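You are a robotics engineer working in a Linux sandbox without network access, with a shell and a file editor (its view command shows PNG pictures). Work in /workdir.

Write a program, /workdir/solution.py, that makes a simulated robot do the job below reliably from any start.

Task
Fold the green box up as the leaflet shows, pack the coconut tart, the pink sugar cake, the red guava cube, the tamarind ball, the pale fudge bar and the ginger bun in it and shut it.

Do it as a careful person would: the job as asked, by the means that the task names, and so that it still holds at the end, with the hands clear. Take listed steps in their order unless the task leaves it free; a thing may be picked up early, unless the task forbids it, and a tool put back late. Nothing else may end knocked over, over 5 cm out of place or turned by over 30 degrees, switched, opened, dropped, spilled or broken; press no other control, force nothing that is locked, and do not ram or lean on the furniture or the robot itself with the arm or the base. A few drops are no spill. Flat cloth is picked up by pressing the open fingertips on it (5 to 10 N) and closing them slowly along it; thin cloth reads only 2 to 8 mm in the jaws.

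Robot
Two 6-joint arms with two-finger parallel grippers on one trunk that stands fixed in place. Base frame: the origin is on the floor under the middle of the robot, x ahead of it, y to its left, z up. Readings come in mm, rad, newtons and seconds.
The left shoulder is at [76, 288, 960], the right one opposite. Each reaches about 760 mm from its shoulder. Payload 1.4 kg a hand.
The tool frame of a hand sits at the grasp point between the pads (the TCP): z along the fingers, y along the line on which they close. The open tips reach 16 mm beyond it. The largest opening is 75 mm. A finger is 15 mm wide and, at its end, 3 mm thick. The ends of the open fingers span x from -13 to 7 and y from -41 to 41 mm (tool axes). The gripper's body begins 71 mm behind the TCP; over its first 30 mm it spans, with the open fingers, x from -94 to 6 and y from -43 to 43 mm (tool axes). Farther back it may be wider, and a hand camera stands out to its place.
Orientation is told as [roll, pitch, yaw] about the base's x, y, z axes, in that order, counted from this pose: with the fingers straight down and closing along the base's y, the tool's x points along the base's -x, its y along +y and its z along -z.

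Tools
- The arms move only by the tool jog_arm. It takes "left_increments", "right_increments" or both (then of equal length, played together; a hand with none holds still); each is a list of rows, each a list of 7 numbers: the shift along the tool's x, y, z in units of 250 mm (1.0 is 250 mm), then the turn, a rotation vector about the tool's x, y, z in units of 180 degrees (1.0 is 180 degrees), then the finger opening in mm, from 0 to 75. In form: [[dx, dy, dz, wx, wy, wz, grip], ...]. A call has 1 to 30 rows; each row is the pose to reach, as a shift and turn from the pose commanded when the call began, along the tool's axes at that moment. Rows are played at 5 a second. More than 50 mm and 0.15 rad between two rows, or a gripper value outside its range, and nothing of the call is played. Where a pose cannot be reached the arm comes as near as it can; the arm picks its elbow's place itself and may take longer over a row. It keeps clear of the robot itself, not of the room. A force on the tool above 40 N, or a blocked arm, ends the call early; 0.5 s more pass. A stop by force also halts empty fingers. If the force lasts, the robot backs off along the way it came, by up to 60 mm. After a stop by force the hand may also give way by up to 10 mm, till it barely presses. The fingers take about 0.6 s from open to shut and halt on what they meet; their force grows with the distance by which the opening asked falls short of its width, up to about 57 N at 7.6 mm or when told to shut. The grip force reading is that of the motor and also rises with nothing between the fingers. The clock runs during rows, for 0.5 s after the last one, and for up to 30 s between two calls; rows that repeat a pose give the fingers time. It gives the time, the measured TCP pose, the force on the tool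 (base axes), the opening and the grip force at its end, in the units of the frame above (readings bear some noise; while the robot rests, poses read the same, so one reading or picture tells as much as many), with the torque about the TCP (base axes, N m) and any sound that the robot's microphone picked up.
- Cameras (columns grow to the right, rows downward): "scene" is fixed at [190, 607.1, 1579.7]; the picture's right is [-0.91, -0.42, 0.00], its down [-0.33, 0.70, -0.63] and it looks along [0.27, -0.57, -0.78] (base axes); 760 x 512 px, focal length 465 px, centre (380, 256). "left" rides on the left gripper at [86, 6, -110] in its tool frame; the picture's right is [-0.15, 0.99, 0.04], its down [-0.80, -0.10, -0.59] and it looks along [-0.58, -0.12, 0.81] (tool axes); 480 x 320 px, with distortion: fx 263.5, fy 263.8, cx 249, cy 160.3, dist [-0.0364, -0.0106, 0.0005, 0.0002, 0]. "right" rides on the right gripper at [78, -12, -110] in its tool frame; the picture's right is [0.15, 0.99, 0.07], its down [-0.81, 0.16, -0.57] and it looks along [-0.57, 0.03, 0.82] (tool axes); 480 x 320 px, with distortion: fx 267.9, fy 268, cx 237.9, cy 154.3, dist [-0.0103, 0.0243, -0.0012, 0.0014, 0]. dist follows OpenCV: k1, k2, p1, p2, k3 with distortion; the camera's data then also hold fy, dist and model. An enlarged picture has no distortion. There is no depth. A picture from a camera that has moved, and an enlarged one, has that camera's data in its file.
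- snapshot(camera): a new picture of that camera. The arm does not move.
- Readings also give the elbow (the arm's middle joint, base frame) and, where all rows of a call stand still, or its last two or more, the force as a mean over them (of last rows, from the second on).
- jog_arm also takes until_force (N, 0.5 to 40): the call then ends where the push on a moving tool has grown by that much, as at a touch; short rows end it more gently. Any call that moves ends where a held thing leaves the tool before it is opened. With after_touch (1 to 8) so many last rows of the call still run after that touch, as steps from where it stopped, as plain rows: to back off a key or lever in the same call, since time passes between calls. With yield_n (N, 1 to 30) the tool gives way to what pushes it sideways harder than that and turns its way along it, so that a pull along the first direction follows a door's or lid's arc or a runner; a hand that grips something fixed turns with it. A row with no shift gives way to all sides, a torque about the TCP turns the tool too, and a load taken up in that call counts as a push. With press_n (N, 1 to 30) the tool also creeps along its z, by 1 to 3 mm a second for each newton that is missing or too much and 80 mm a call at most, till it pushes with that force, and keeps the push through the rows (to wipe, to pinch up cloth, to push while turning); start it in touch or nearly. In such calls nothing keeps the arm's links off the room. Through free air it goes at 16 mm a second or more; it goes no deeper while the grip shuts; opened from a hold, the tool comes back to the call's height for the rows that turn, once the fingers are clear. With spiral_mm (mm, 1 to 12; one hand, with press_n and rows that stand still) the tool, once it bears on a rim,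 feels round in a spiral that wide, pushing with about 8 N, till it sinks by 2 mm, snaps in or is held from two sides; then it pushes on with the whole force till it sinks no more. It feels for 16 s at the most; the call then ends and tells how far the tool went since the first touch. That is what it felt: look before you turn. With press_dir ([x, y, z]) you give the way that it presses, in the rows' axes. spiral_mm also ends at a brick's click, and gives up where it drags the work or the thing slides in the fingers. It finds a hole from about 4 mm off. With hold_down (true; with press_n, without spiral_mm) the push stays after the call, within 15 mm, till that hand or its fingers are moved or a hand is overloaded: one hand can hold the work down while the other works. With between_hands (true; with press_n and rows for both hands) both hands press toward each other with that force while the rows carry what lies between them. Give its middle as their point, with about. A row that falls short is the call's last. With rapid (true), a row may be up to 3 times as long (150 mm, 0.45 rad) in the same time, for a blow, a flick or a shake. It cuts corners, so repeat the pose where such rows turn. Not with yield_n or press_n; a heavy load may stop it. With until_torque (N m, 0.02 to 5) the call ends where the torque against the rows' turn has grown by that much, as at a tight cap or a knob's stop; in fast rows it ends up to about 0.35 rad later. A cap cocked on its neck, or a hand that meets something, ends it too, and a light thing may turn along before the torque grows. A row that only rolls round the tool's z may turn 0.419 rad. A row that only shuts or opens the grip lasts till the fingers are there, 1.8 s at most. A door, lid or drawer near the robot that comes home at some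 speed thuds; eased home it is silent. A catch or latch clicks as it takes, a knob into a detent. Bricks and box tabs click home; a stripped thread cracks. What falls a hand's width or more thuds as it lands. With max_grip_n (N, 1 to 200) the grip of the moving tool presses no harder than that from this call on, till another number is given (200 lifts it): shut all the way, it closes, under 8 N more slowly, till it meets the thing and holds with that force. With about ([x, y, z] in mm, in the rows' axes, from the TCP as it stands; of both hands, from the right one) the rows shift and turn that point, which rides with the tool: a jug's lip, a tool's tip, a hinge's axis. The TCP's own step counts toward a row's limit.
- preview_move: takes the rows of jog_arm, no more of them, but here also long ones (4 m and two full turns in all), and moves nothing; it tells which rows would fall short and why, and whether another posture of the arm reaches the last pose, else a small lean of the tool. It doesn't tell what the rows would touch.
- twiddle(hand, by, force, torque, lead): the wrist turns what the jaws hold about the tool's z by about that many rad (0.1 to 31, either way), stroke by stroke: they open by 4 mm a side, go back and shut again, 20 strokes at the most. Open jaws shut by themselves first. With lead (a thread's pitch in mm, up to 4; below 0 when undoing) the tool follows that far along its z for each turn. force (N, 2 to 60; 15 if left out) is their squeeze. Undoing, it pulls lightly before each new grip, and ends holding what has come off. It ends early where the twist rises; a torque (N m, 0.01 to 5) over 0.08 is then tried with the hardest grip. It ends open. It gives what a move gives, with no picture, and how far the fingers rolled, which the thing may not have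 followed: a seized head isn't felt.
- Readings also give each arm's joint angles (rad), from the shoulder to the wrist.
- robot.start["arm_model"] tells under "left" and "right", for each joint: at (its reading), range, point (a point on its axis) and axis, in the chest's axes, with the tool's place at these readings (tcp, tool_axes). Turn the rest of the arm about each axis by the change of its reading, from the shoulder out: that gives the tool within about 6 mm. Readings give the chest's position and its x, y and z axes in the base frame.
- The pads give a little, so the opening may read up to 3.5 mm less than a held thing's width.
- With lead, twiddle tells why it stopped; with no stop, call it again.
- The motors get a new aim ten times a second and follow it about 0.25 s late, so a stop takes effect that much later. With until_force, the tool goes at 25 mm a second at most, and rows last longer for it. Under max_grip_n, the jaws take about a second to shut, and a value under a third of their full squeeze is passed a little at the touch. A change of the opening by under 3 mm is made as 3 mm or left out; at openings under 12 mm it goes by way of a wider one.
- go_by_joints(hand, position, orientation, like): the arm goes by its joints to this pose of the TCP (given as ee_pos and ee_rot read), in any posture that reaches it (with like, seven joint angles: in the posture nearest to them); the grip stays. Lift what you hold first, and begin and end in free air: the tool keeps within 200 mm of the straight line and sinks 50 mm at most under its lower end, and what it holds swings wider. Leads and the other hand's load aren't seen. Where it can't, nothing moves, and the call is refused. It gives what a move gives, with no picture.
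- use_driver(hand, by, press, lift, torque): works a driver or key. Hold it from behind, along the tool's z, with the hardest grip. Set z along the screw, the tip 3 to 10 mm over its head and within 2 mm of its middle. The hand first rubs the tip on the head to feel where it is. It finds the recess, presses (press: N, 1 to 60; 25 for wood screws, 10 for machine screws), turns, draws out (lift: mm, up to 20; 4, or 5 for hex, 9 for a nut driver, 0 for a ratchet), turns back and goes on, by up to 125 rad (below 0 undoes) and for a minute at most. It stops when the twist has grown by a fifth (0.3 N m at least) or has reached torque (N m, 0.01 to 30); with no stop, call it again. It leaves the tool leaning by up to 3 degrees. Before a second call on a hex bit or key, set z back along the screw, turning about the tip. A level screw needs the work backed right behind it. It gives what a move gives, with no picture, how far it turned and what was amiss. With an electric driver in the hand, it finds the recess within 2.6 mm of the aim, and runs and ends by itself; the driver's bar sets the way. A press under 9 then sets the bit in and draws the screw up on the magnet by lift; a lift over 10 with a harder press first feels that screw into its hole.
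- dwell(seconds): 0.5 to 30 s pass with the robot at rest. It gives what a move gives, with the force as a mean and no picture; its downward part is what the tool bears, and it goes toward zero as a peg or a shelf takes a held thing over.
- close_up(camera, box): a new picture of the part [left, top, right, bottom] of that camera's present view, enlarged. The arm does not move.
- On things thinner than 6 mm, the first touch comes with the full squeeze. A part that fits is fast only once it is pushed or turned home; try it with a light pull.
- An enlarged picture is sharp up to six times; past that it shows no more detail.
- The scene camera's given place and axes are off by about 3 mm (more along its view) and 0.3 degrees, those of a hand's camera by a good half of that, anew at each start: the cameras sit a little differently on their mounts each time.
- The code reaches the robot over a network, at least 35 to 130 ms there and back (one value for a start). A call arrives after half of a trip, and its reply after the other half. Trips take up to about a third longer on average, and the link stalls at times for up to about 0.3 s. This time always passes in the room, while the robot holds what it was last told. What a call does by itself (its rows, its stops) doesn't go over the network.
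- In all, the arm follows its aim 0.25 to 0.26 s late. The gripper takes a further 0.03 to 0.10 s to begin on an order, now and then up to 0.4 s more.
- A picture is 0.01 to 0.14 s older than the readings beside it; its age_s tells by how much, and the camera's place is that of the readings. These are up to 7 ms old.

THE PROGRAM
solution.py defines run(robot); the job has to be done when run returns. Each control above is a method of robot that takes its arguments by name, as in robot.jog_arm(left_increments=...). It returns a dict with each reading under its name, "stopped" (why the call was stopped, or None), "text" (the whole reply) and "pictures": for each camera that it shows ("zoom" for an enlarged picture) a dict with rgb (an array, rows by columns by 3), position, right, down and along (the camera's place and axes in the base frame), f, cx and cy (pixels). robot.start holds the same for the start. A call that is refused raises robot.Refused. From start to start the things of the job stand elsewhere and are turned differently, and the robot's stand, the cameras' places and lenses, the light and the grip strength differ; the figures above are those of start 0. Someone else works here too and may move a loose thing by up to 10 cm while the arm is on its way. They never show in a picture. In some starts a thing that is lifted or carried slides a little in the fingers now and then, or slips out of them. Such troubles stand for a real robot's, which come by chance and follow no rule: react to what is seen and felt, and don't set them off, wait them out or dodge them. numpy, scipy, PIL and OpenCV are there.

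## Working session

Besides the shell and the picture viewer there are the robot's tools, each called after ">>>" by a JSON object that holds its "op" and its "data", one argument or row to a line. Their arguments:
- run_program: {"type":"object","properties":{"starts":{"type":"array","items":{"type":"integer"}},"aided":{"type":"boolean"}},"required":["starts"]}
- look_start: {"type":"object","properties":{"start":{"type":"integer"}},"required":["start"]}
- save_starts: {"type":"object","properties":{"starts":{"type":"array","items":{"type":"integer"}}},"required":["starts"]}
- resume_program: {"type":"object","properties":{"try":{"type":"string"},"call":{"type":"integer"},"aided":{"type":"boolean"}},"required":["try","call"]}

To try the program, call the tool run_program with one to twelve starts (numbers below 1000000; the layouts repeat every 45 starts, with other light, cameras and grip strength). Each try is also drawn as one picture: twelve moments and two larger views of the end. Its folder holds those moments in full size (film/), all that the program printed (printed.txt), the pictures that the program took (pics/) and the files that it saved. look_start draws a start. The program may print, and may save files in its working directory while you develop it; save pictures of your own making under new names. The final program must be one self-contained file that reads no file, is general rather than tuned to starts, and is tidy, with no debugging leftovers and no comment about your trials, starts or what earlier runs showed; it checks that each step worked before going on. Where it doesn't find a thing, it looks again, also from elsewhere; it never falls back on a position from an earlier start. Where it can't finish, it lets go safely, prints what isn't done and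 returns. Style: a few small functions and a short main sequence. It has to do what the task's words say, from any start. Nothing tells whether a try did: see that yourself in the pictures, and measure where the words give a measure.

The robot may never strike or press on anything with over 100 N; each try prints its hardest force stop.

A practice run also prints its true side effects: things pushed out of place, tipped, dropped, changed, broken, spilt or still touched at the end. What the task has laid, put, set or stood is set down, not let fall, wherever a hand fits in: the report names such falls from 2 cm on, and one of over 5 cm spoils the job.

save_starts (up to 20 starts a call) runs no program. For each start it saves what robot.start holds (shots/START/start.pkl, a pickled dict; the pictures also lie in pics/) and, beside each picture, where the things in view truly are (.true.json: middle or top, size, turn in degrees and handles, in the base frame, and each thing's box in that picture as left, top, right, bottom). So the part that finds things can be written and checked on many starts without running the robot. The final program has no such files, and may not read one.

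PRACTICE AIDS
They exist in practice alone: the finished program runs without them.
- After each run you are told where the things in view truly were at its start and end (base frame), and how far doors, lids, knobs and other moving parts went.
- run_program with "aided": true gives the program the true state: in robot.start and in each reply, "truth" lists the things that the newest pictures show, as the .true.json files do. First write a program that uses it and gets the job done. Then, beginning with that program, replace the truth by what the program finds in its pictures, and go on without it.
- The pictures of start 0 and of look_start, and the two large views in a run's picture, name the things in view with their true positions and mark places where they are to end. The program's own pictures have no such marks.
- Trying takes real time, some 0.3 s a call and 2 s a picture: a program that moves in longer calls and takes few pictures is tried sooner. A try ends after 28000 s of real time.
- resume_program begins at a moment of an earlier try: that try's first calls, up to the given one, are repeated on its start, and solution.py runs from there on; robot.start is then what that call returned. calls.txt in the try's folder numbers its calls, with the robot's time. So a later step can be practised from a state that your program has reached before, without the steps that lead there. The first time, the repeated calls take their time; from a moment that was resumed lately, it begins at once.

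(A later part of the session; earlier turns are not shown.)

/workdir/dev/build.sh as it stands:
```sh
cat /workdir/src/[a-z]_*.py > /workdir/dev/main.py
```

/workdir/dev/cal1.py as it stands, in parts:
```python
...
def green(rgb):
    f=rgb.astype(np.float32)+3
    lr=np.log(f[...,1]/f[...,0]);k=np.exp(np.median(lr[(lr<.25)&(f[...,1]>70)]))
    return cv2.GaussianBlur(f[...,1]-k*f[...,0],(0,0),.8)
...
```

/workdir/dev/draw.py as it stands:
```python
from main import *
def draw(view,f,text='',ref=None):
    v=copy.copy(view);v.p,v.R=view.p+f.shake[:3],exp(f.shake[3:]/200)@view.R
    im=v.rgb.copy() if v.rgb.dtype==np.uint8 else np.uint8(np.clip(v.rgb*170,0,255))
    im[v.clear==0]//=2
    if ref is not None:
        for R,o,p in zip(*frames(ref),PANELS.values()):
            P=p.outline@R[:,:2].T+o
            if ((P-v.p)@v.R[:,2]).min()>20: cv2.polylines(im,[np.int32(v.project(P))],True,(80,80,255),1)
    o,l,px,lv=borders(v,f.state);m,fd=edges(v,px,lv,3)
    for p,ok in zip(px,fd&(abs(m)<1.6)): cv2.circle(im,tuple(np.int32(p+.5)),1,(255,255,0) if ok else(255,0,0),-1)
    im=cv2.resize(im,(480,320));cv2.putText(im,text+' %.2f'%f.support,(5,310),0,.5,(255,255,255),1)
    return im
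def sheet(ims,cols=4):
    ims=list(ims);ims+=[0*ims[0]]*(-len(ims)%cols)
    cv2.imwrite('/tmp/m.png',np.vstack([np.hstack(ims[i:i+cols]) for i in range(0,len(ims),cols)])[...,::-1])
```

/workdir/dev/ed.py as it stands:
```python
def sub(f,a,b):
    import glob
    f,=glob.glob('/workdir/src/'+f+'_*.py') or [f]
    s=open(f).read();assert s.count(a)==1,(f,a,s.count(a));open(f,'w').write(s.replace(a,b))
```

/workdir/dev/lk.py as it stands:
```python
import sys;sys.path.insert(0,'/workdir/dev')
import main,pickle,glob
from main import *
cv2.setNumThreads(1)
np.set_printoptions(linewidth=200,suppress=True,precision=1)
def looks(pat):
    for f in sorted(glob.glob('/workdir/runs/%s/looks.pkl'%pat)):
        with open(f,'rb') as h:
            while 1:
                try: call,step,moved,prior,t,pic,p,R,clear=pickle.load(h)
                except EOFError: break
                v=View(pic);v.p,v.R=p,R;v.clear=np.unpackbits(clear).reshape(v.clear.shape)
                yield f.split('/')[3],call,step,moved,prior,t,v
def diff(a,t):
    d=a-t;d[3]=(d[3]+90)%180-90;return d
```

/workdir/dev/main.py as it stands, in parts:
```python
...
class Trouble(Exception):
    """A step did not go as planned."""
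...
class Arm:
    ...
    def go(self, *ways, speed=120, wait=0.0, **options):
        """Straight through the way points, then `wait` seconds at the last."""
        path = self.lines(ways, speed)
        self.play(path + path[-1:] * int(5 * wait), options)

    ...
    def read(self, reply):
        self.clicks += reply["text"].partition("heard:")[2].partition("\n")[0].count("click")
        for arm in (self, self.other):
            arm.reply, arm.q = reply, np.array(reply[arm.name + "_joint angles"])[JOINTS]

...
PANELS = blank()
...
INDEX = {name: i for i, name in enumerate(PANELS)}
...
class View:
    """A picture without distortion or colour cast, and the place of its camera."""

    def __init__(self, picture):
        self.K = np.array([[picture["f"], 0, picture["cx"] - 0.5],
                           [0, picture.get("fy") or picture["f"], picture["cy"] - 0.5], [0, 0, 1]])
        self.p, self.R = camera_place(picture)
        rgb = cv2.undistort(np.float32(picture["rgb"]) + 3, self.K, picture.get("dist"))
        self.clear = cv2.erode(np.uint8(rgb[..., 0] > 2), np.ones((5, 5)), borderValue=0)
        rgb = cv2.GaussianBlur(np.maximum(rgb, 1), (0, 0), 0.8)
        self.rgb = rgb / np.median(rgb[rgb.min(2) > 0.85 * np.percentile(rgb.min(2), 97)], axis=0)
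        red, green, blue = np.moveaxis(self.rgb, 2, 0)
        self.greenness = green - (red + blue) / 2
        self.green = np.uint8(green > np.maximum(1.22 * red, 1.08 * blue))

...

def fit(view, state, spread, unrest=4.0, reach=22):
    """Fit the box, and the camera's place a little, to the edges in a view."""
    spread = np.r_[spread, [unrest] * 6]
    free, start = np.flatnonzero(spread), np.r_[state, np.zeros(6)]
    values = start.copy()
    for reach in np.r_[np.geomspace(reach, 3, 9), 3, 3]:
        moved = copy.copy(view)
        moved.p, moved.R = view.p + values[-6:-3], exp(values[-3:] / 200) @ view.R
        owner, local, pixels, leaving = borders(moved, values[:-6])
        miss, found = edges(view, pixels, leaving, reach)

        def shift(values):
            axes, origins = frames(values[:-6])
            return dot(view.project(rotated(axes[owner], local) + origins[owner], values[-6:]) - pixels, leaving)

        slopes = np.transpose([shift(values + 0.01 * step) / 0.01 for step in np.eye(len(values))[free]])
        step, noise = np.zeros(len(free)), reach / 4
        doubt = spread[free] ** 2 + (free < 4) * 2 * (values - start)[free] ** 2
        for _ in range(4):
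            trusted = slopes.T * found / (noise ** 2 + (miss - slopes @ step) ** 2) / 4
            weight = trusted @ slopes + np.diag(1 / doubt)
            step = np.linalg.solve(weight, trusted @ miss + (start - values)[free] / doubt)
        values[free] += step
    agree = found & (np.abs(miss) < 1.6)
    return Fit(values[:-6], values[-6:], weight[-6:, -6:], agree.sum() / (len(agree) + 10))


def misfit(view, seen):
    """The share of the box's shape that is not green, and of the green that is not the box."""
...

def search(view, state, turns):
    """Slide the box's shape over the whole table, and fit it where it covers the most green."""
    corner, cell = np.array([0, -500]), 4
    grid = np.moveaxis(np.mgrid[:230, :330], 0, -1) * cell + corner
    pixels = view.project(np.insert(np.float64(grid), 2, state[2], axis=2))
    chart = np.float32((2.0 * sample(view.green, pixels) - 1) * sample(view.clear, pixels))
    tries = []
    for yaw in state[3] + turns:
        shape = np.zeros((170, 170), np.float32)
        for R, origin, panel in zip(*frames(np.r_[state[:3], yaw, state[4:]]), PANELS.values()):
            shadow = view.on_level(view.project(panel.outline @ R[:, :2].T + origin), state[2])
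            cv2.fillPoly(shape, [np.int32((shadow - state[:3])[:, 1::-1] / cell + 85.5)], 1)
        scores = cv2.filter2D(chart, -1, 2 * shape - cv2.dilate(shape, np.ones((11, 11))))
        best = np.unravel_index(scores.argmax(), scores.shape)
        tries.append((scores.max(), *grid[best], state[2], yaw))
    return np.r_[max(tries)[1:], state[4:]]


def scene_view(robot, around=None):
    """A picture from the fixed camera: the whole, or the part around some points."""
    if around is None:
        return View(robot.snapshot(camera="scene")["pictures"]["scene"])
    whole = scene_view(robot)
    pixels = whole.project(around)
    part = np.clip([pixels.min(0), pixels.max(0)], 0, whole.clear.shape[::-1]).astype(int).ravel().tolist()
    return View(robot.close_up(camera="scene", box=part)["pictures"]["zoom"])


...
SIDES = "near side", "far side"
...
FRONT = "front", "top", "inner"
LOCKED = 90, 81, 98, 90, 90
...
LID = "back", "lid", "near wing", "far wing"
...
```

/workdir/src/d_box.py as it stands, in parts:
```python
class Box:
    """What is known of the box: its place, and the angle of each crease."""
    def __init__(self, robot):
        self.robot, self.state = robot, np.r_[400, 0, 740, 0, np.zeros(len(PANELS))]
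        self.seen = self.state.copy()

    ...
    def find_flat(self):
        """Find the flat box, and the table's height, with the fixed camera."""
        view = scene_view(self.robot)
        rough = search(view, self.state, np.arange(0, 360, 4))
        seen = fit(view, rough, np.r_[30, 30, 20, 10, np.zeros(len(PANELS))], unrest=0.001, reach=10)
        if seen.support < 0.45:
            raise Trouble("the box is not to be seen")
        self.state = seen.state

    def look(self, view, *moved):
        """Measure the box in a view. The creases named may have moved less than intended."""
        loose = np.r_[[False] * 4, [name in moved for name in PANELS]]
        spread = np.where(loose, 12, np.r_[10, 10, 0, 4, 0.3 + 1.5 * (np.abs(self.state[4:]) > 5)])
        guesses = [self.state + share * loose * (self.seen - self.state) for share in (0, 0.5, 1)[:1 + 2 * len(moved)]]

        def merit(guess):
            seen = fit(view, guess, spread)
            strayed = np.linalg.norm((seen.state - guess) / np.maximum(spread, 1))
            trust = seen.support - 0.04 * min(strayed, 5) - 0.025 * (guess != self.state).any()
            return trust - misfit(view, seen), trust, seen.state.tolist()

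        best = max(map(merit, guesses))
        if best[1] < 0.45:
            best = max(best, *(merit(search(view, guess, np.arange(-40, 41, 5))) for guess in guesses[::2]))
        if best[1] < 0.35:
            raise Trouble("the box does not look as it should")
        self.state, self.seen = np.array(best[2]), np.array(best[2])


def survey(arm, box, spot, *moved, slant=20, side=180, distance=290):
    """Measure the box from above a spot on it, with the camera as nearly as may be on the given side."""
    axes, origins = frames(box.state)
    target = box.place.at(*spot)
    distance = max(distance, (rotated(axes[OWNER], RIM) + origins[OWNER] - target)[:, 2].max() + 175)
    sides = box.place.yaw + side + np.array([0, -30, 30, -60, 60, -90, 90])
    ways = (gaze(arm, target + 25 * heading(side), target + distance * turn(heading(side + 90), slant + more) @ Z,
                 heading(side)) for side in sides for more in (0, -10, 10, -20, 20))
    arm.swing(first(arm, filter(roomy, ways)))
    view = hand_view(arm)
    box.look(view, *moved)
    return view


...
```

```bash
cd /workdir && cat dev/t13.py; for s in 0 2 7 9 11 13; do echo == $s; sed -n '/STEP shut/,$p' runs/131_start$s/log.txt | grep -v ' ~ ' | cut -c1-220; done; nproc
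```

```text
from lk import *
from draw import *
ims=[]
for a in sys.argv[1:]:
  run,*calls=a.split(',')
  for run,call,step,moved,prior,t,v in looks(run):
    if str(call) in calls:
        loose=np.r_[[False]*4,[n in moved for n in PANELS]]
        sp=np.where(loose,12,np.r_[10,10,0,4,0.3+1.5*(np.abs(prior[4:])>5)])
        f=fit(v,prior,sp);ims.append(draw(v,f,run[-2:]+' '+str(call)))
sheet(ims,3)
== 0
807 STEP shut t 1622.5 real 2087
812   pinch w 2.0 e [ 1. -1.  2.] f [0. 0. 0.]
818 look [421. 206.  65.] err [ 5.5  0.8 -0.1] sup 0.61 {'near back ear': (83, 89), 'near wing': (54, 49)} 
857 look [415. 169.  68.] err [ 6.1 -7.9 -0.1] sup 0.70 {'back': (34, 45), 'lid': (39, 26), 'near back ear': (83, 89), 'near wing': (58, 63), 'far back ear': (85, 89), 'far wing': (56, 56)} 
857 !! shut: the wings are not inside the walls
863 look [409. 170.  68.] err [ 0.5 -6.5 -0.1] sup 0.72 {'back': (34, 45), 'lid': (39, 26), 'near back ear': (83, 89), 'near wing': (59, 63), 'far back ear': (85, 89)} 
865 look [415. 184.  68.] err [ 6.3  7.4 -0.2] sup 0.67 {'lid': (39, 26), 'near front ear': (85, 90), 'near back ear': (82, 89), 'near wing': (59, 63)} 
870   pinch w 2.0 e [-0. -1.  0.] f [0. 0. 0.]
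876 look [421. 205.  66.] err [4.6 1.3 0.4] sup 0.73 {'lid': (38, 26), 'near front ear': (84, 90), 'near back ear': (83, 89), 'near wing': (59, 63)} 
920 look [421. 193.  69.] err [ 9.9 -3.4 -0.4] sup 0.71 {'back': (44, 50), 'lid': (40, 33), 'near wing': (73, 65), 'far wing': (70, 58)} 
920 !! shut: the wings are not inside the walls
926 look [421. 194.  69.] err [10.3 -2.8 -0.4] sup 0.73 {'back': (43, 50), 'lid': (39, 33), 'near wing': (73, 65), 'far wing': (70, 58)} 
928 look [421. 202.  69.] err [9.7 5.8 0.1] sup 0.73 {'front': (95, 89), 'lid': (38, 33), 'near front ear': (85, 90), 'near wing': (73, 65)} 
967 look [415. 193.  71.] err [ 2.4 -1.6  0.7] sup 0.80 {'front': (94, 89), 'back': (82, 83), 'lid': (69, 66), 'far back ear': (85, 89), 'far wing': (86, 88)} 
1024   follow w 71.7 e [-5.  1.  5.] f [ 0.  2. -7.]
1024 !! shut: the card does not give way
1033 look [394. 192.  71.] err [nan nan nan] sup 0.78 {'back': (85, 86), 'lid': (81, 80), 'far back ear': (84, 89)} 
1057   follow w 70.4 e [ 1. -1. -3.] f [-2.  1. -4.]
1065 look [370. 197.  71.] err [nan nan nan] sup 0.63 {'back': (75, 88), 'lid': (73, 95), 'far back ear': (84, 89), 'far wing': (61, 88)} 
1065 !! shut: the lid is not shut
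1071 look [369. 207.  71.] err [nan nan nan] sup 0.66 {'front': (96, 89), 'back': (76, 88), 'lid': (75, 95), 'far back ear': (84, 89), 'far wing': (61, 88)} 
1073 look [389. 206.  72.] err [12.3  1.   0.5] sup 0.61 {'front': (97, 89), 'back': (79, 88), 'lid': (75, 95), 'near front ear': (85, 90), 'near back ear': (83, 90), 'near wing': (71, 88), 'far back ear': (84, 89), 'far
== 2
824 STEP shut t 1707.6 real 2117
829   pinch w 2.1 e [-1.  1.  0.] f [0. 0. 0.]
835 look [420. 204.  65.] err [-0.5  1.1 -0.3] sup 0.54 {'lid': (31, 26), 'near wing': (52, 47)} 
875 look [419. 201.  63.] err [5.6 1.2 0.4] sup 0.81 {'back': (79, 81), 'lid': (63, 59), 'flap': (88, 96), 'near wing': (69, 86), 'far wing': (70, 86)} 
875 !! shut: the wings are not inside the walls
881 look [417. 199.  63.] err [ 3.2 -0.4  0.5] sup 0.81 {'lid': (63, 59), 'flap': (87, 96), 'near wing': (69, 86), 'far wing': (69, 86)} 
883 look [418. 204.  63.] err [4.5 4.9 0.4] sup 0.65 {'flap': (87, 96), 'near wing': (69, 86), 'far wing': (69, 86)} 
935   follow w 70.2 e [-3.  2.  1.] f [ 3.  0. -6.]
943 look [398. 202.  64.] err [nan nan nan] sup 0.76 {'back': (106, 91), 'lid': (75, 92), 'flap': (87, 97), 'near wing': (63, 87)} 
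943 !! shut: the lid is not shut
949 look [396. 201.  64.] err [nan nan nan] sup 0.74 {'back': (107, 91), 'lid': (75, 92), 'flap': (87, 97), 'near wing': (66, 87)} 
951 look [395. 209.  63.] err [-0.3  0.8  0.3] sup 0.71 {'back': (108, 91), 'lid': (75, 92), 'flap': (87, 97), 'near side': (93, 89), 'near wing': (66, 87), 'far wing': (81, 87)} 
963   follow w 69.9 e [-4.  1. -1.] f [ 0. -0. -1.]
971 look [395. 207.  63.] err [nan nan nan] sup 0.77 {'back': (80, 91), 'lid': (102, 92), 'flap': (87, 97), 'near wing': (69, 87)} 
971 !! shut: the lid is not shut
977 look [395. 205.  64.] err [nan nan nan] sup 0.78 {'back': (80, 91), 'lid': (102, 92), 'flap': (87, 97), 'near wing': (69, 87)} 
979 look [405. 207.  63.] err [10.5 -1.5  0.2] sup 0.68 {'back': (81, 91), 'lid': (100, 92), 'flap': (87, 97), 'near wing': (69, 87), 'far wing': (81, 87)} 
990   follow w 69.9 e [-4.  1. -1.] f [-0.  0. -1.]
998 look [401. 206.  64.] err [nan nan nan] sup 0.75 {'back': (90, 90), 'lid': (92, 92), 'flap': (87, 97), 'near wing': (69, 87)} 
998 !! shut: the lid is not shut
1004 look [399. 205.  64.] err [nan nan nan] sup 0.76 {'flap': (87, 97), 'near wing': (69, 87)} 
1006 look [401. 211.  63.] err [5.9 2.9 0.5] sup 0.70 {'flap': (87, 97), 'near wing': (69, 87), 'far wing': (81, 87)} 
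== 7
819 STEP shut t 1667.2 real 2125
823   pinch w 2.2 e [3. 1. 0.] f [0. 0. 0.]
829 look [417. 200.  65.] err [ 3.7 -2.1 -0.5] sup 0.81 {'near back ear': (83, 88), 'near wing': (54, 47)} 
868 look [402. 193.  64.] err [ 2.2 -2.   0.6] sup 0.83 {'back': (81, 82), 'lid': (60, 58), 'far back ear': (83, 89), 'far wing': (81, 85)} 
896   follow w 70.1 e [7. 1. 4.] f [ 3. -0. -5.]
904 look [366. 204.  63.] err [nan nan nan] sup 0.68 {'back': (90, 90), 'lid': (90, 92), 'far back ear': (83, 94), 'far wing': (70, 87)} 
904 !! shut: the lid is not shut
910 look [366. 204.  63.] err [nan nan nan] sup 0.69 {'far back ear': (83, 94), 'far wing': (71, 87)} 
912 look [370. 206.  63.] err [nan nan nan] sup 0.86 {'far back ear': (83, 94), 'far wing': (71, 87)} 
924   follow w 70.1 e [-5.  2. -3.] f [ 0.  0. -1.]
932 look [368. 205.  63.] err [nan nan nan] sup 0.70 {'back': (90, 91), 'lid': (89, 92), 'far back ear': (83, 94), 'far wing': (70, 87)} 
932 !! shut: the lid is not shut
938 look [368. 205.  63.] err [nan nan nan] sup 0.69 {'far back ear': (83, 94), 'far wing': (70, 87)} 
940 look [370. 204.  63.] err [nan nan nan] sup 0.82 {'far back ear': (83, 94), 'far wing': (70, 87)} 
954   follow w 70.1 e [-1.  2. -2.] f [ 0. -0. -1.]
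962 look [369. 205.  63.] err [nan nan nan] sup 0.70 {'back': (90, 91), 'lid': (89, 92), 'far back ear': (83, 94), 'far wing': (71, 87)} 
962 !! shut: the lid is not shut
968 look [369. 204.  63.] err [nan nan nan] sup 0.70 {'far back ear': (83, 94), 'far wing': (71, 87)} 
970 look [371. 204.  63.] err [nan nan nan] sup 0.83 {'far back ear': (83, 94), 'far wing': (71, 87)} 
982   follow w 70.1 e [-2. -1. -3.] f [ 0.  0. -2.]
990 look [369. 205.  63.] err [nan nan nan] sup 0.70 {'back': (90, 91), 'lid': (89, 92), 'near wing': (86, 88), 'far back ear': (83, 94), 'far wing': (71, 87)} 
990 !! shut: the lid is not shut
996 look [369. 205.  63.] err [nan nan nan] sup 0.70 {'far back ear': (83, 94), 'far wing': (71, 87)} 
998 look [371. 204.  63.] err [nan nan nan] sup 0.83 {'far back ear': (83, 94), 'far wing': (71, 87)} 
== 9
852 STEP shut t 1746.5 real 2212
857   pinch w 2.0 e [-1.  1.  0.] f [0. 0. 0.]
863 look [421. 205.  65.] err [ 5.9 -1.2  0.2] sup 0.65 {'near back ear': (83, 88)} 
905 look [409. 180.  69.] err [2.1 0.7 0.4] sup 0.70 {'back': (41, 47), 'lid': (31, 26), 'near wing': (61, 64), 'far back ear': (82, 89), 'far wing': (55, 56)} 
905 !! shut: the wings are not inside the walls
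911 look [407. 179.  69.] err [ 0.5 -0.5  0.4] sup 0.70 {'back': (41, 47), 'lid': (31, 26), 'far back ear': (82, 89)} 
913 look [414. 181.  70.] err [7.5 1.7 1.1] sup 0.64 {'lid': (31, 26)} 
917   pinch w 2.0 e [-0. -2.  1.] f [0. 0. 0.]
923 look [420. 205.  67.] err [ 4.6 -2.7  0.8] sup 0.68 {'lid': (31, 26)} 
965 look [418. 202.  67.] err [ 7.5 -1.1  0.2] sup 0.79 {'back': (83, 83), 'lid': (65, 63), 'near wing': (86, 86), 'far back ear': (83, 89), 'far wing': (89, 88)} 
979   follow w 70.8 e [ 9. -5.  1.] f [-1.  1. -3.]
987 look [409. 205.  67.] err [nan nan nan] sup 0.72 {'back': (87, 87), 'lid': (92, 91)} 
987 END real 2478
== 11
768 STEP shut t 1540.0 real 1972
773   pinch w 1.9 e [1. 1. 2.] f [0. 0. 0.]
779 look [417. 206.  65.] err [-0.8  1.4  0.7] sup 0.51 {'near wing': (52, 47)} 
819 look [405. 173.  68.] err [ 3.3 -3.3  0. ] sup 0.86 {'back': (49, 50), 'lid': (35, 34), 'near wing': (64, 65), 'far wing': (56, 56)} 
819 !! shut: the wings are not inside the walls
825 look [404. 174.  68.] err [ 1.6 -2.7 -0.2] sup 0.87 {} 
827 look [405. 180.  69.] err [2.7 3.2 0.7] sup 0.63 {} 
831   pinch w 1.9 e [-3. -1. -1.] f [0. 0. 0.]
837 look [419. 205.  66.] err [-0.   3.2  0.3] sup 0.52 {} 
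878 look [407. 197.  65.] err [ 1.  -4.9  0.2] sup 0.85 {'back': (80, 81), 'lid': (63, 61), 'near wing': (75, 88), 'far wing': (71, 88)} 
878 !! shut: the wings are not inside the walls
884 look [404. 196.  65.] err [-2.2 -5.8  0.1] sup 0.85 {'near wing': (75, 88), 'far wing': (71, 88)} 
886 look [411. 210.  66.] err [5.  8.2 1. ] sup 0.61 {'near side': (86, 90), 'near wing': (77, 88), 'far wing': (71, 88)} 
919   follow w 69.5 e [15.  1.  6.] f [ 6. -1. -5.]
927 look [413. 199.  67.] err [nan nan nan] sup 0.76 {'back': (99, 90), 'lid': (79, 92), 'near wing': (77, 88)} 
927 END real 2269
== 13
765 STEP shut t 1576.0 real 2051
769   pinch w 2.0 e [-0.  1.  1.] f [0. 0. 0.]
775 look [422. 209.  65.] err [ 4.4  3.  -0.3] sup 0.64 {'near back ear': (82, 88)} 
815 look [424. 201.  62.] err [13.2  2.4 -0.1] sup 0.81 {'back': (81, 83), 'lid': (60, 58), 'near wing': (86, 85), 'far wing': (89, 88)} 
830   follow w 70.4 e [-1. -1. -1.] f [-1.  1. -2.]
838 look [421. 197.  63.] err [nan nan nan] sup 0.77 {'back': (95, 88), 'lid': (81, 94), 'far back ear': (85, 89)} 
838 !! shut: the lid is not shut
844 look [420. 195.  63.] err [nan nan nan] sup 0.77 {'back': (95, 88), 'lid': (80, 94)} 
846 look [412. 196.  62.] err [nan nan nan] sup 0.85 {'back': (98, 88), 'lid': (79, 94), 'far wing': (78, 88)} 
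859   follow w 70.0 e [-1.  1. -5.] f [ 0.  0. -2.]
867 look [407. 202.  62.] err [nan nan nan] sup 0.69 {'back': (87, 88), 'lid': (96, 94)} 
867 !! shut: the lid is not shut
873 look [408. 200.  62.] err [nan nan nan] sup 0.68 {} 
875 look [409. 201.  62.] err [nan nan nan] sup 0.74 {'far wing': (81, 88)} 
888   follow w 70.0 e [-2.  1. -4.] f [ 0.  0. -2.]
896 look [409. 201.  62.] err [nan nan nan] sup 0.69 {'back': (87, 88), 'lid': (96, 94)} 
896 !! shut: the lid is not shut
902 look [409. 200.  62.] err [nan nan nan] sup 0.69 {} 
904 look [409. 201.  62.] err [nan nan nan] sup 0.83 {'far wing': (81, 88)} 
914   follow w 70.0 e [-3.  1. -5.] f [ 0.  0. -2.]
922 look [410. 200.  62.] err [nan nan nan] sup 0.68 {'back': (86, 88), 'lid': (96, 94)} 
922 !! shut: the lid is not shut
928 look [410. 199.  62.] err [nan nan nan] sup 0.68 {} 
930 look [408. 202.  62.] err [nan nan nan] sup 0.82 {'far wing': (81, 88)} 
2
```

```bash
cd /workdir/dev && cat draw.py && python3 t13.py 131_start13,815,838,846 131_start2,875,943 131_start0,1065
```

```text
from main import *
def draw(view,f,text='',ref=None):
    v=copy.copy(view);v.p,v.R=view.p+f.shake[:3],exp(f.shake[3:]/200)@view.R
    im=v.rgb.copy() if v.rgb.dtype==np.uint8 else np.uint8(np.clip(v.rgb*170,0,255))
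    im[v.clear==0]//=2
    if ref is not None:
        for R,o,p in zip(*frames(ref),PANELS.values()):
            P=p.outline@R[:,:2].T+o
            if ((P-v.p)@v.R[:,2]).min()>20: cv2.polylines(im,[np.int32(v.project(P))],True,(80,80,255),1)
    o,l,px,lv=borders(v,f.state);m,fd=edges(v,px,lv,3)
    for p,ok in zip(px,fd&(abs(m)<1.6)): cv2.circle(im,tuple(np.int32(p+.5)),1,(255,255,0) if ok else(255,0,0),-1)
    im=cv2.resize(im,(480,320));cv2.putText(im,text+' %.2f'%f.support,(5,310),0,.5,(255,255,255),1)
    return im
def sheet(ims,cols=4):
    ims=list(ims);ims+=[0*ims[0]]*(-len(ims)%cols)
    cv2.imwrite('/tmp/m.png',np.vstack([np.hstack(ims[i:i+cols]) for i in range(0,len(ims),cols)])[...,::-1])
```

View /tmp/m.png

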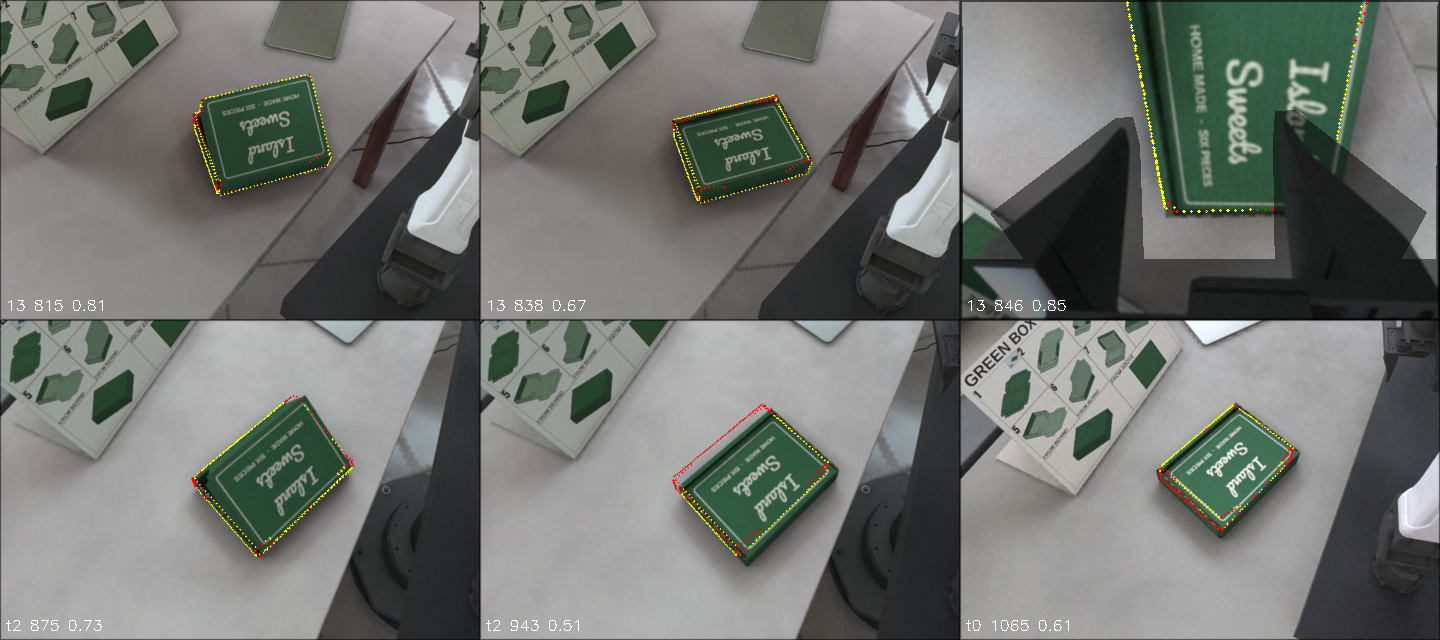

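```bash
cd /workdir/dev && cat > /tmp/e.py <<'E'
from ed import sub
sub('b','''    def __init__(self, picture):
        self.K =''','''    def __init__(self, picture, fixed=False):
        self.fixed = fixed
        self.K =''')
sub('b','''def fit(view, state, spread, unrest=4.0, reach=22):
    """Fit the box, and the camera's place a little, to the edges in a view."""
    spread = np.r_[spread, [unrest] * 6]''','''def fit(view, state, spread, unrest=4.0, reach=22):
    """Fit the box, and the place of a hand's camera a little, to the edges in a view."""
    spread = np.r_[spread, [0.001 if view.fixed else unrest] * 6]''')
sub('b','''def search(view, state, turns):
    """Slide the box's shape over the whole table, and fit it where it covers the most green."""''','''def search(view, state):
    """Slide and turn the box's shape over the whole table, to where it covers the most green."""''')
sub('b','''    for yaw in state[3] + turns:
''','''    for yaw in state[3] + (np.arange(-180, 180, 4) if view.fixed else np.arange(-40, 41, 5)):
''')
sub('b','''tries.append((scores.max(), *grid''','''tries.append((scores.max() - abs(yaw - state[3]), *grid''')
sub('b','''        return View(robot.snapshot(camera="scene")["pictures"]["scene"])''','''        return View(robot.snapshot(camera="scene")["pictures"]["scene"], fixed=True)''')
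sub('b','''box=part)["pictures"]["zoom"])''','''box=part)["pictures"]["zoom"], fixed=True)''')
sub('d','''        rough = search(view, self.state, np.arange(0, 360, 4))
        seen = fit(view, rough, np.r_[30, 30, 20, 10, np.zeros(len(PANELS))], unrest=0.001, reach=10)''','''        seen = fit(view, search(view, self.state), np.r_[30, 30, 20, 10, np.zeros(len(PANELS))], reach=10)''')
s=open('/workdir/src/d_box.py').read()
a=s.index('    def look(self');b=s.index('def survey')
s=s[:a]+'''    def look(self, view, *moved, choices=()):
        """Measure the box in a view. The creases named have one of the choices of angles,
        or else lie anywhere between where they were last seen and where they were meant to go."""
        loose = [4 + INDEX[name] for name in moved]
        spread = np.r_[10, 10, 0, 4, 0.3 + 1.5 * (np.abs(self.state[4:]) > 5)]
        spread[loose] = 3 if choices else 12
        angles = choices or np.linspace(self.state[loose], self.seen[loose], 3 if moved else 1)
        guesses = np.tile(self.state, (len(angles), 1))
        guesses[:, loose] = angles

        def merit(guess):
            seen = fit(view, guess, spread)
            strayed = np.linalg.norm((seen.state - guess) / np.maximum(spread, 1))
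            trust = seen.support - 0.04 * min(strayed, 5) - 0.025 * (guess != self.state).any()
            return trust - misfit(view, seen), trust, seen.state.tolist()

        best = max(map(merit, guesses))
        if view.fixed or best[1] < 0.45:
            best = max(best, *(merit(search(view, guess)) for guess in guesses))
        if best[1] < 0.35:
            raise Trouble("the box does not look as it should")
        self.state, self.seen = np.array(best[2]), np.array(best[2])


'''+s[b:]
open('/workdir/src/d_box.py','w').write(s)
E
python3 /tmp/e.py 2>&1 | tail -3; PYTHONPATH=. python3 /tmp/e.py; sh build.sh
cat > t15.py <<'E'
from lk import *
import time
CH=(48,28,57,57),(82,60,87,87),(86,80,87,87),(89,93,87,87)
for run,call,step,moved,prior,t,v in looks(sys.argv[1]):
    if step=='shut' and v.p[2]>1400:
        v.fixed=True;b=Box(None);b.state=prior.copy();t0=time.time()
        for n,a in zip(FRONT+SIDES,LOCKED): b[n]=a
        try: b.look(v,*LID,choices=CH)
        except Trouble as e: print(e)
        I=[4+INDEX[n] for n in LID]
        print(run[4:],call,diff(b.state,t)[[0,1,3]],b.state[I].round(),t[I].round(),'slope err %.0f'%(b.state[I[:2]].sum()-t[I[:2]].sum()),'%.1fs'%(time.time()-t0))
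E
python3 t15.py '131_start*'
```

```text
  File "/tmp/e.py", line 1, in <module>
    from ed import sub
ModuleNotFoundError: No module named 'ed'Traceback (most recent call last):
  File "/tmp/e.py", line 18, in <module>
    sub('b','''        return View(robot.snapshot(camera="scene")["pictures"]["scene"])''','''        return View(robot.snapshot(camera="scene")["pictures"]["scene"], fixed=True)''')
    ~~~^^^^^^^^^^^^^^^^^^^^^^^^^^^^^^^^^^^^^^^^^^^^^^^^^^^^^^^^^^^^^^^^^^^^^^^^^^^^^^^^^^^^^^^^^^^^^^^^^^^^^^^^^^^^^^^^^^^^^^^^^^^^^^^^^^^^^^^^^^^^^^^^^^^^^^^^^^^^^^^^^^^^^^^^^^^^^^^
  File "/workdir/dev/ed.py", line 4, in sub
    s=open(f).read();assert s.count(a)==1,(f,a,s.count(a));open(f,'w').write(s.replace(a,b))
                            ^^^^^^^^^^^^^
AssertionError: ('/workdir/src/b_see.py', '        return View(robot.snapshot(camera="scene")["pictures"]["scene"])', 0)
Traceback (most recent call last):
  File "/workdir/dev/t15.py", line 8, in <module>
    try: b.look(v,*LID,choices=CH)
         ~~~~~~^^^^^^^^^^^^^^^^^^^
TypeError: Box.look() got an unexpected keyword argument 'choices'
```

```bash
cd /workdir/dev && python3 - <<'E'
s=open('/tmp/e.py').read()
a=s.index("sub('b','''        return View(robot.snapshot")
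s="from ed import sub\n"+s[a:].replace("sub('b',","sub('c',")
exec(s)
E
sh build.sh; python3 t15.py '131_start*'
```

```text
start0 857 [ 1.  -1.4 -0.5] [43. 28. 60. 56.] [45. 26. 63. 56.] slope err -0 3.2s
start0 863 [ 1.4 -1.5 -0.5] [43. 28. 60. 56.] [45. 26. 63. 56.] slope err -0 3.4s
start0 920 [ 2.1 -1.5 -0.2] [48. 34. 59. 57.] [50. 33. 65. 58.] slope err -0 3.2s
start0 926 [ 2.4 -1.7 -0.2] [48. 34. 58. 56.] [50. 33. 65. 58.] slope err -0 3.2s
start0 967 [ 0.9 -1.3  0.3] [82. 70. 87. 87.] [83. 66. nan 88.] slope err 2 3.3s
start0 1033 [nan nan nan] [85. 82. 87. 87.] [86. 80. 87. 88.] slope err 2 3.2s
start0 1065 [nan nan nan] [88. 82. 87. 87.] [88. 95. nan 88.] slope err -13 3.2s
start0 1071 [nan nan nan] [88. 82. 87. 87.] [88. 95. nan 88.] slope err -13 3.3s
start11 819 [ 0.1 -1.8 -0.3] [49. 34. 59. 56.] [50. 34. 65. 56.] slope err 0 3.2s
start11 825 [ 0.1 -1.7 -0.3] [49. 34. 59. 56.] [50. 34. 65. 56.] slope err 0 3.3s
start11 878 [ 0.5 -2.6 -0.3] [80. 63. 87. 87.] [81. 61. 88. 88.] slope err 1 3.3s
start11 884 [ 0.7 -2.6 -0.3] [80. 63. 87. 87.] [81. 61. 88. 88.] slope err 1 3.2s
start11 927 [nan nan nan] [86. 94. 87. 78.] [90. 92. 88. nan] slope err -2 3.2s
start13 815 [-0.1 -0.5 -0.1] [81. 63. 87. 88.] [83. 58. 85. 88.] slope err 2 3.3s
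start13 838 [nan nan nan] [94. 83. 87. 87.] [88. 94. nan nan] slope err -5 3.3s
start13 844 [nan nan nan] [93. 84. 87. 87.] [88. 94. nan nan] slope err -6 3.2s
start13 867 [nan nan nan] [93. 84. 87. 87.] [88. 94. nan nan] slope err -6 3.2s
start13 873 [nan nan nan] [94. 83. 87. 87.] [88. 94. nan nan] slope err -6 3.1s
start13 896 [nan nan nan] [95. 83. 87. 87.] [88. 94. nan nan] slope err -5 3.2s
start13 902 [nan nan nan] [94. 83. 87. 87.] [88. 94. nan nan] slope err -6 3.2s
start13 922 [nan nan nan] [94. 83. 87. 87.] [88. 94. nan nan] slope err -5 3.2s
start13 928 [nan nan nan] [94. 83. 87. 87.] [88. 94. nan nan] slope err -5 3.2s
start17 841 [ 0.7 -1.1 -0. ] [81. 64. 87. 87.] [83. 60. nan 88.] slope err 2 3.3s
start17 865 [nan nan nan] [91. 84. 87. 87.] [90. 92. nan 88.] slope err -7 3.4s
start2 875 [ 0.7 -0.1  0.2] [79. 63. 87. 87.] [81. 59. 86. 86.] slope err 2 3.3s
start2 881 [ 0.6 -0.1  0.2] [79. 63. 87. 87.] [81. 59. 86. 86.] slope err 2 3.2s
start2 943 [nan nan nan] [90. 93. 87. 87.] [91. 92. 87. nan] slope err 1 3.2s
start2 949 [nan nan nan] [90. 93. 87. 87.] [91. 92. 87. nan] slope err 1 3.3s
start2 971 [nan nan nan] [90. 93. 87. 87.] [91. 92. 87. nan] slope err 1 3.2s
start2 977 [nan nan nan] [90. 93. 87. 87.] [91. 92. 87. nan] slope err 1 3.2s
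start2 998 [nan nan nan] [90. 93. 87. 87.] [90. 92. 87. nan] slope err 0 3.2s
start2 1004 [nan nan nan] [91. 93. 87. 87.] [90. 92. 87. nan] slope err 1 3.3s
start7 868 [ 0.  -1.1 -0.1] [80. 62. 87. 86.] [82. 58. nan 85.] slope err 2 3.4s
start7 904 [nan nan nan] [91. 85. 87. 87.] [90. 92. nan 87.] slope err -6 3.4s
start7 910 [nan nan nan] [91. 84. 87. 87.] [90. 92. nan 87.] slope err -6 3.5s
start7 932 [nan nan nan] [91. 84. 87. 87.] [91. 92. nan 87.] slope err -7 3.5s
start7 938 [nan nan nan] [91. 84. 87. 87.] [91. 92. nan 87.] slope err -7 3.4s
start7 962 [nan nan nan] [91. 84. 87. 87.] [91. 92. nan 87.] slope err -7 3.4s
start7 968 [nan nan nan] [91. 84. 87. 87.] [91. 92. nan 87.] slope err -7 3.4s
start7 990 [nan nan nan] [91. 84. 87. 87.] [91. 92. 88. 87.] slope err -7 3.5s
start7 996 [nan nan nan] [91. 84. 87. 87.] [91. 92. nan 87.] slope err -7 3.4s
start9 905 [ 3.6 -1.9  0.1] [42. 30. 60. 56.] [47. 26. 64. 56.] slope err 0 3.3s
start9 911 [ 3.6 -1.9  0.2] [42. 30. 60. 56.] [47. 26. 64. 56.] slope err -0 3.3s
start9 965 [ 0.2 -0.6  0. ] [82. 66. 87. 87.] [83. 63. 86. 88.] slope err 2 3.3s
start9 987 [nan nan nan] [88. 92. 87. 87.] [87. 91. nan nan] slope err 1 3.3s
```

```bash
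cd /workdir/dev && ls ../runs/134_start12/pics | grep -v json | grep -v _right | tr '\n' ' '; echo; cat pm.py; cut -c1-170 ../runs/134_start12/log.txt | head -70; cat ../solution.py
```

```text
380_left.png 388_scene.png 389_zoom.png 414_scene.png 415_zoom.png 418_scene.png 419_zoom.png 422_scene.png 423_zoom.png 428_scene.png 429_zoom.png 432_scene.png 433_zoom.png 441_scene.png 442_zoom.png 445_scene.png 446_zoom.png 449_scene.png 450_zoom.png 455_scene.png 456_zoom.png 459_scene.png 460_zoom.png 463_scene.png 464_zoom.png 469_scene.png 470_zoom.png 473_scene.png 474_zoom.png 477_scene.png 478_zoom.png 483_scene.png 484_zoom.png 487_scene.png 488_zoom.png 491_scene.png 492_zoom.png 495_scene.png 496_zoom.png 499_scene.png 500_zoom.png 505_left.png 
# pm.py RUN_startS cols width n1 n2 ...
import sys,glob,cv2,numpy as np
cols,w=int(sys.argv[2]),int(sys.argv[3]);ims=[]
for n in sys.argv[4:]:
    f=glob.glob(f'/workdir/runs/{sys.argv[1]}/pics/{int(n):03d}_*.png')[0]
    im=cv2.resize((255*(cv2.imread(f)/255.)**.7).astype(np.uint8),(w,w*2//3),interpolation=cv2.INTER_AREA);cv2.putText(im,n,(3,14),0,.5,(0,0,255),1);ims.append(im)
while len(ims)%cols: ims.append(ims[0]*0)
cv2.imwrite('/tmp/m.png',np.vstack([np.hstack(ims[i:i+cols]) for i in range(0,len(ims),cols)]))
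0 /workdir/runs/133_start12/front_wall_over.pkl 0.0
331 resumed 0.0
331 STEP spy t 722.5 real 0
331 STEP front_wall_over t 722.5 real 0
336   pinch w 2.1 e [ 1. -0. -0.] f [0. 0. 0.]
340 ~ [ -42. -202.  174.] 0.0 a 34.8 1.4 nan 88.8 nan 92.1 nan 3.0
361   follow w 40.5 e [ 3. -6. -6.] f [-0.  3. -7.]
366 ~ [-61.  12.   4.] 40.9 a 89.1 72.8 66.3 89.6 90.3 92.0 nan 2.0
370 ~ [-60.   5.   4.] 16.1 a 88.9 74.0 96.5 89.6 89.5 92.0 nan 2.0
374 ~ [-63.   5.   5.] 15.6 a 88.9 73.6 97.3 89.5 89.5 89.8 nan 1.0
380 ~ [-64.  10.   1.] 8.5 a 90.4 69.6 110.5 89.8 89.8 88.2 nan 0.0
384 ~ [-67.   4.   5.] 9.9 a 89.9 69.3 109.8 89.8 89.6 88.1 nan 0.0
393 ~ [-66.   4.  26.] 8.5 a 90.0 69.0 111.1 89.6 nan 88.1 nan 1.0
397 ~ [-67.  -7.   0.] 9.2 a 90.5 70.1 110.0 89.9 89.9 88.2 nan 0.0
401 ~ [-68.  -3.   3.] 12.0 a 89.7 68.2 108.7 89.6 89.6 88.0 nan 0.0
407 ~ [-65.   3.  26.] 8.5 a 90.1 68.3 111.8 89.6 89.6 88.1 nan 1.0
411 ~ [-67.  -8.  -2.] 9.0 a 90.5 70.0 110.2 89.9 89.9 88.2 nan 0.0
415 ~ [-67.  -1.   3.] 12.0 a 89.7 68.7 108.1 89.6 89.6 88.1 nan 0.0
421 ~ [-63.   2.  24.] 8.5 a 90.0 68.7 111.4 89.6 89.6 88.1 nan 1.0
425 ~ [-67.  -9.  -1.] 9.2 a 90.5 68.9 111.2 89.9 89.9 88.1 nan 0.0
429 ~ [-67.  -4.   3.] 11.7 a 89.8 67.9 109.3 89.6 89.6 88.0 nan 0.0
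435 ~ [-65.   3.  26.] 8.5 a 90.1 68.0 112.1 89.6 89.6 88.1 nan 1.0
439 ~ [-67. -10.  -6.] 8.5 a 90.5 69.0 111.2 89.9 89.9 88.1 nan 0.0
443 ~ [-65.   0.   5.] 8.5 a 90.3 67.1 112.9 89.8 89.8 88.0 nan 0.0
447 ~ [-66.   4.  13.] 10.6 a 89.9 66.6 111.3 89.8 89.6 87.9 nan 1.0
451 ~ [-65.   5.  17.] 45.1 a 79.9 47.9 77.9 88.5 88.8 87.5 nan 0.0
456 look [385. 168.   0.] err [-26.3 272.7   9. ] sup 0.00 {'base': (0, 47), 'front': (90, 82), 'top': (81, 5), 'inner': (98, 124), 'near side': (90, 89), 'far side': (90
456 !! front_wall_over: the box does not look as it should
import sys
sys.path.insert(0,'/workdir/dev')
import harness,main
from harness import *
main.find_again=lambda *a:False
def spy(L,R,box):
    _go=Arm.go
    def go(s,*a,**k):
        _go(s,*a,**k)
        if sys._getframe(1).f_code.co_name in('roll_over','lock_tabs','front_wall_over'):
            P=box.place;t=truth(s.robot.snapshot(camera='right'));scene_view(s.robot,np.array([P.at(x,y,z) for x in(-120,120) for y in(-100,-30) for z in(0,60)]))
            u=truth(s.robot.last);t=np.where(np.isnan(t),u,t);I=lambda v:' '.join('%.1f'%x for x in v)
            say('~',(P.R.T@(R.pose()[0]-P.origin)+[0,81.5,0]).round(),R.width,'a',I(t[4+INDEX[k]] for k in FRONT+('near front ear','far front ear','near side','far side','base')))
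    Arm.go=go
def run(robot): harness.go(robot,'front_wall_over',steps=[spy,main.front_wall_over],fix=False,tries=1)
```

```bash
cd /workdir/dev && python3 pm.py 134_start12 2 720 415 423 433 442
```

```text
(no output)
```

View /tmp/m.png

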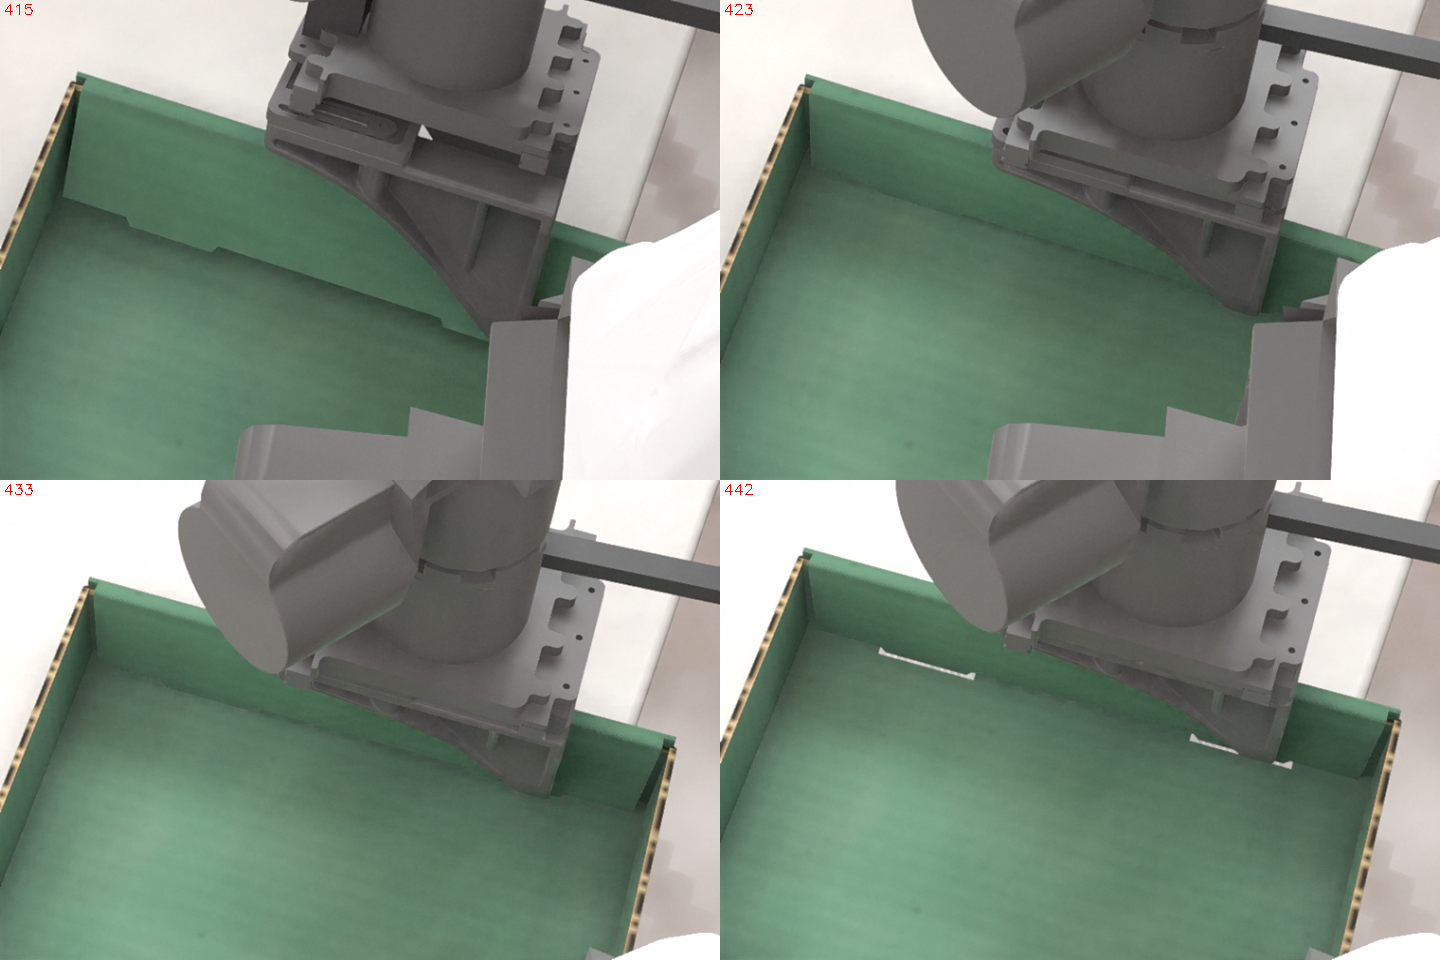

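```bash
cd /workdir/dev && cat > /tmp/t.py <<'E'
from lk import *
N=['near side','far side','near front ear','far front ear','near back ear','far back ear','front','top','inner']
last={}
for run,call,step,moved,prior,t,v in looks('131_start*'):
    if step in('front_wall_up','ears_in'):
        o=last.get((run,0),t);last[run,0]=np.where(np.isnan(t),o,t)
    if step=='front_wall_over': last.setdefault((run,1),t)
print(N)
for k,t in last.items(): print(k,t[[4+INDEX[n] for n in N]])
E
PYTHONPATH=. python3 /tmp/t.py; ls ../runs/134_start12; grep -c heard ../runs/131_start*/log.txt | tr '\n' ' '; for s in 0 2 4 7 9 11 13 15 17 18; do sed -n '/STEP front_wall_over/,/STEP back/p' ../runs/131_start$s/log.txt | grep -E 'follow|heard|stop' | cut -c1-50 | tr '\n' '|'; echo; done
```

```text
calls.txt
film
film.png
front_wall_over.pkl
log.txt
looks.pkl
pics
printed.txt
solution.py
spy.pkl
../runs/131_start0/log.txt:1 ../runs/131_start11/log.txt:1 ../runs/131_start12/log.txt:0 ../runs/131_start13/log.txt:1 ../runs/131_start15/log.txt:1 ../runs/131_start16/log.txt:0 ../runs/131_start17/log.txt:1 ../runs/131_start18/log.txt:1 ../runs/131_start2/log.txt:1 ../runs/131_start4/log.txt:1 ../runs/131_start7/log.txt:1 ../runs/131_start9/log.txt:1 324   follow w 39.6 e [-1. -4. -6.] f [ 1.  7. -6.|325 stop go stopped in row 26 (right hand): the fo|337 heard  click, click|
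330   follow w 39.5 e [-1. -5. -7.] f [ 1.  3. -7.|342 heard  click, click|
349   follow w 38.7 e [ 0. -5. -9.] f [ 0.  4. -6.|360 heard  click, click|
332   follow w 40.3 e [ 1. -2. -6.] f [-0.  4. -5.|344 heard  click, click|
397   follow w 39.7 e [-1. -2. -8.] f [ 1.  4. -8.|410 heard  click, click|
333   follow w 39.5 e [ 1. -4. -6.] f [ 0.  4. -6.|340 stop go stopped in row 13 (right hand): the fo|345 heard  click, click|
315   follow w 41.1 e [-3. -6. -9.] f [ 2.  6. -7.|327 heard  click, click|
369   follow w 39.4 e [-1. -4. -8.] f [ 0.  6. -7.|370 stop go stopped in row 30 (right hand): the fo|391 heard  click, click|
339   follow w 41.0 e [-2. -5. -6.] f [ 1.  5. -9.|351 heard  click, click|
399   follow w 39.4 e [-1. -4. -8.] f [ 0.  5. -6.|406 stop go stopped in row 13 (right hand): the fo|416 heard  click, click|Traceback (most recent call last):
  File "/tmp/t.py", line 1, in <module>
    from lk import *
  File "/workdir/dev/lk.py", line 2, in <module>
    import main,pickle,glob
  File "/workdir/dev/main.py", line 7, in <module>
    import cv2
ModuleNotFoundError: No module named 'cv2'
```

```bash
cd /workdir/dev && echo $PYTHONPATH; cp /tmp/t.py t16.py; python3 t16.py
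```

```text
['near side', 'far side', 'near front ear', 'far front ear', 'near back ear', 'far back ear', 'front', 'top', 'inner']
('131_start0', 0) [77.5 87.6 87.4 88.7 88.5 88.7 35.5  1.3  1.4]
('131_start0', 1) [88.7 89.8 89.5 89.6 88.4  nan 89.4 79.8 99.1]
('131_start11', 0) [81.7 87.1 88.6 88.4 87.4 88.9 32.1  1.4  1.4]
('131_start11', 1) [88.6 88.6 89.5 89.5 87.2  nan 89.4 80.4 98.5]
('131_start12', 0) [82.1 87.5 88.8 88.4 88.2 88.1 34.9  1.4  1.4]
('131_start12', 1) [ 89.6   nan  89.   89.1  87.8   nan  78.9   3.2 122.2]
('131_start13', 0) [81.2 87.5 88.6 88.5 88.1 88.  35.7  1.3  1.4]
('131_start13', 1) [88.6 90.  89.5 89.6 88.   nan 89.4 80.2 98.7]
('131_start15', 0) [80.  87.3 88.2 88.5 88.2 88.3 35.6  1.3  1.4]
('131_start15', 1) [88.6 88.6 89.5 89.5 88.1  nan 89.4 79.9 99. ]
('131_start17', 0) [82.8 87.4 88.8 88.6 88.1 88.4 35.3  1.3  1.4]
('131_start17', 1) [88.6 89.2 89.5 89.5 87.9  nan 89.4 80.1 98.8]
('131_start18', 0) [80.8 89.6 88.3 88.2 88.1 87.2 33.9  1.3  1.4]
('131_start18', 1) [88.6 91.  89.5 89.6 87.8  nan 89.4 80.1 98.8]
('131_start2', 0) [82.3 87.9 89.2 88.4 87.4 88.1 34.   1.4  1.4]
('131_start2', 1) [88.6 89.8 89.5 89.6 87.3  nan 89.4 80.1 98.8]
('131_start4', 0) [79.9 90.1 88.1 88.6 88.5 88.2 34.6  1.3  1.4]
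('131_start4', 1) [88.6 90.6 89.5 89.6  nan  nan 89.4 80.5 98.4]
('131_start7', 0) [81.5 86.6 89.  88.4 88.  88.7 32.   1.3  1.4]
('131_start7', 1) [88.6 89.8 89.5 89.6 87.8  nan 89.4 80.2 98.7]
('131_start9', 0) [80.1 89.7 88.7 87.8 87.9 89.1 32.5  1.3  1.4]
('131_start9', 1) [88.6 90.  89.5 89.6 87.7  nan 89.4 80.2 98.7]
```

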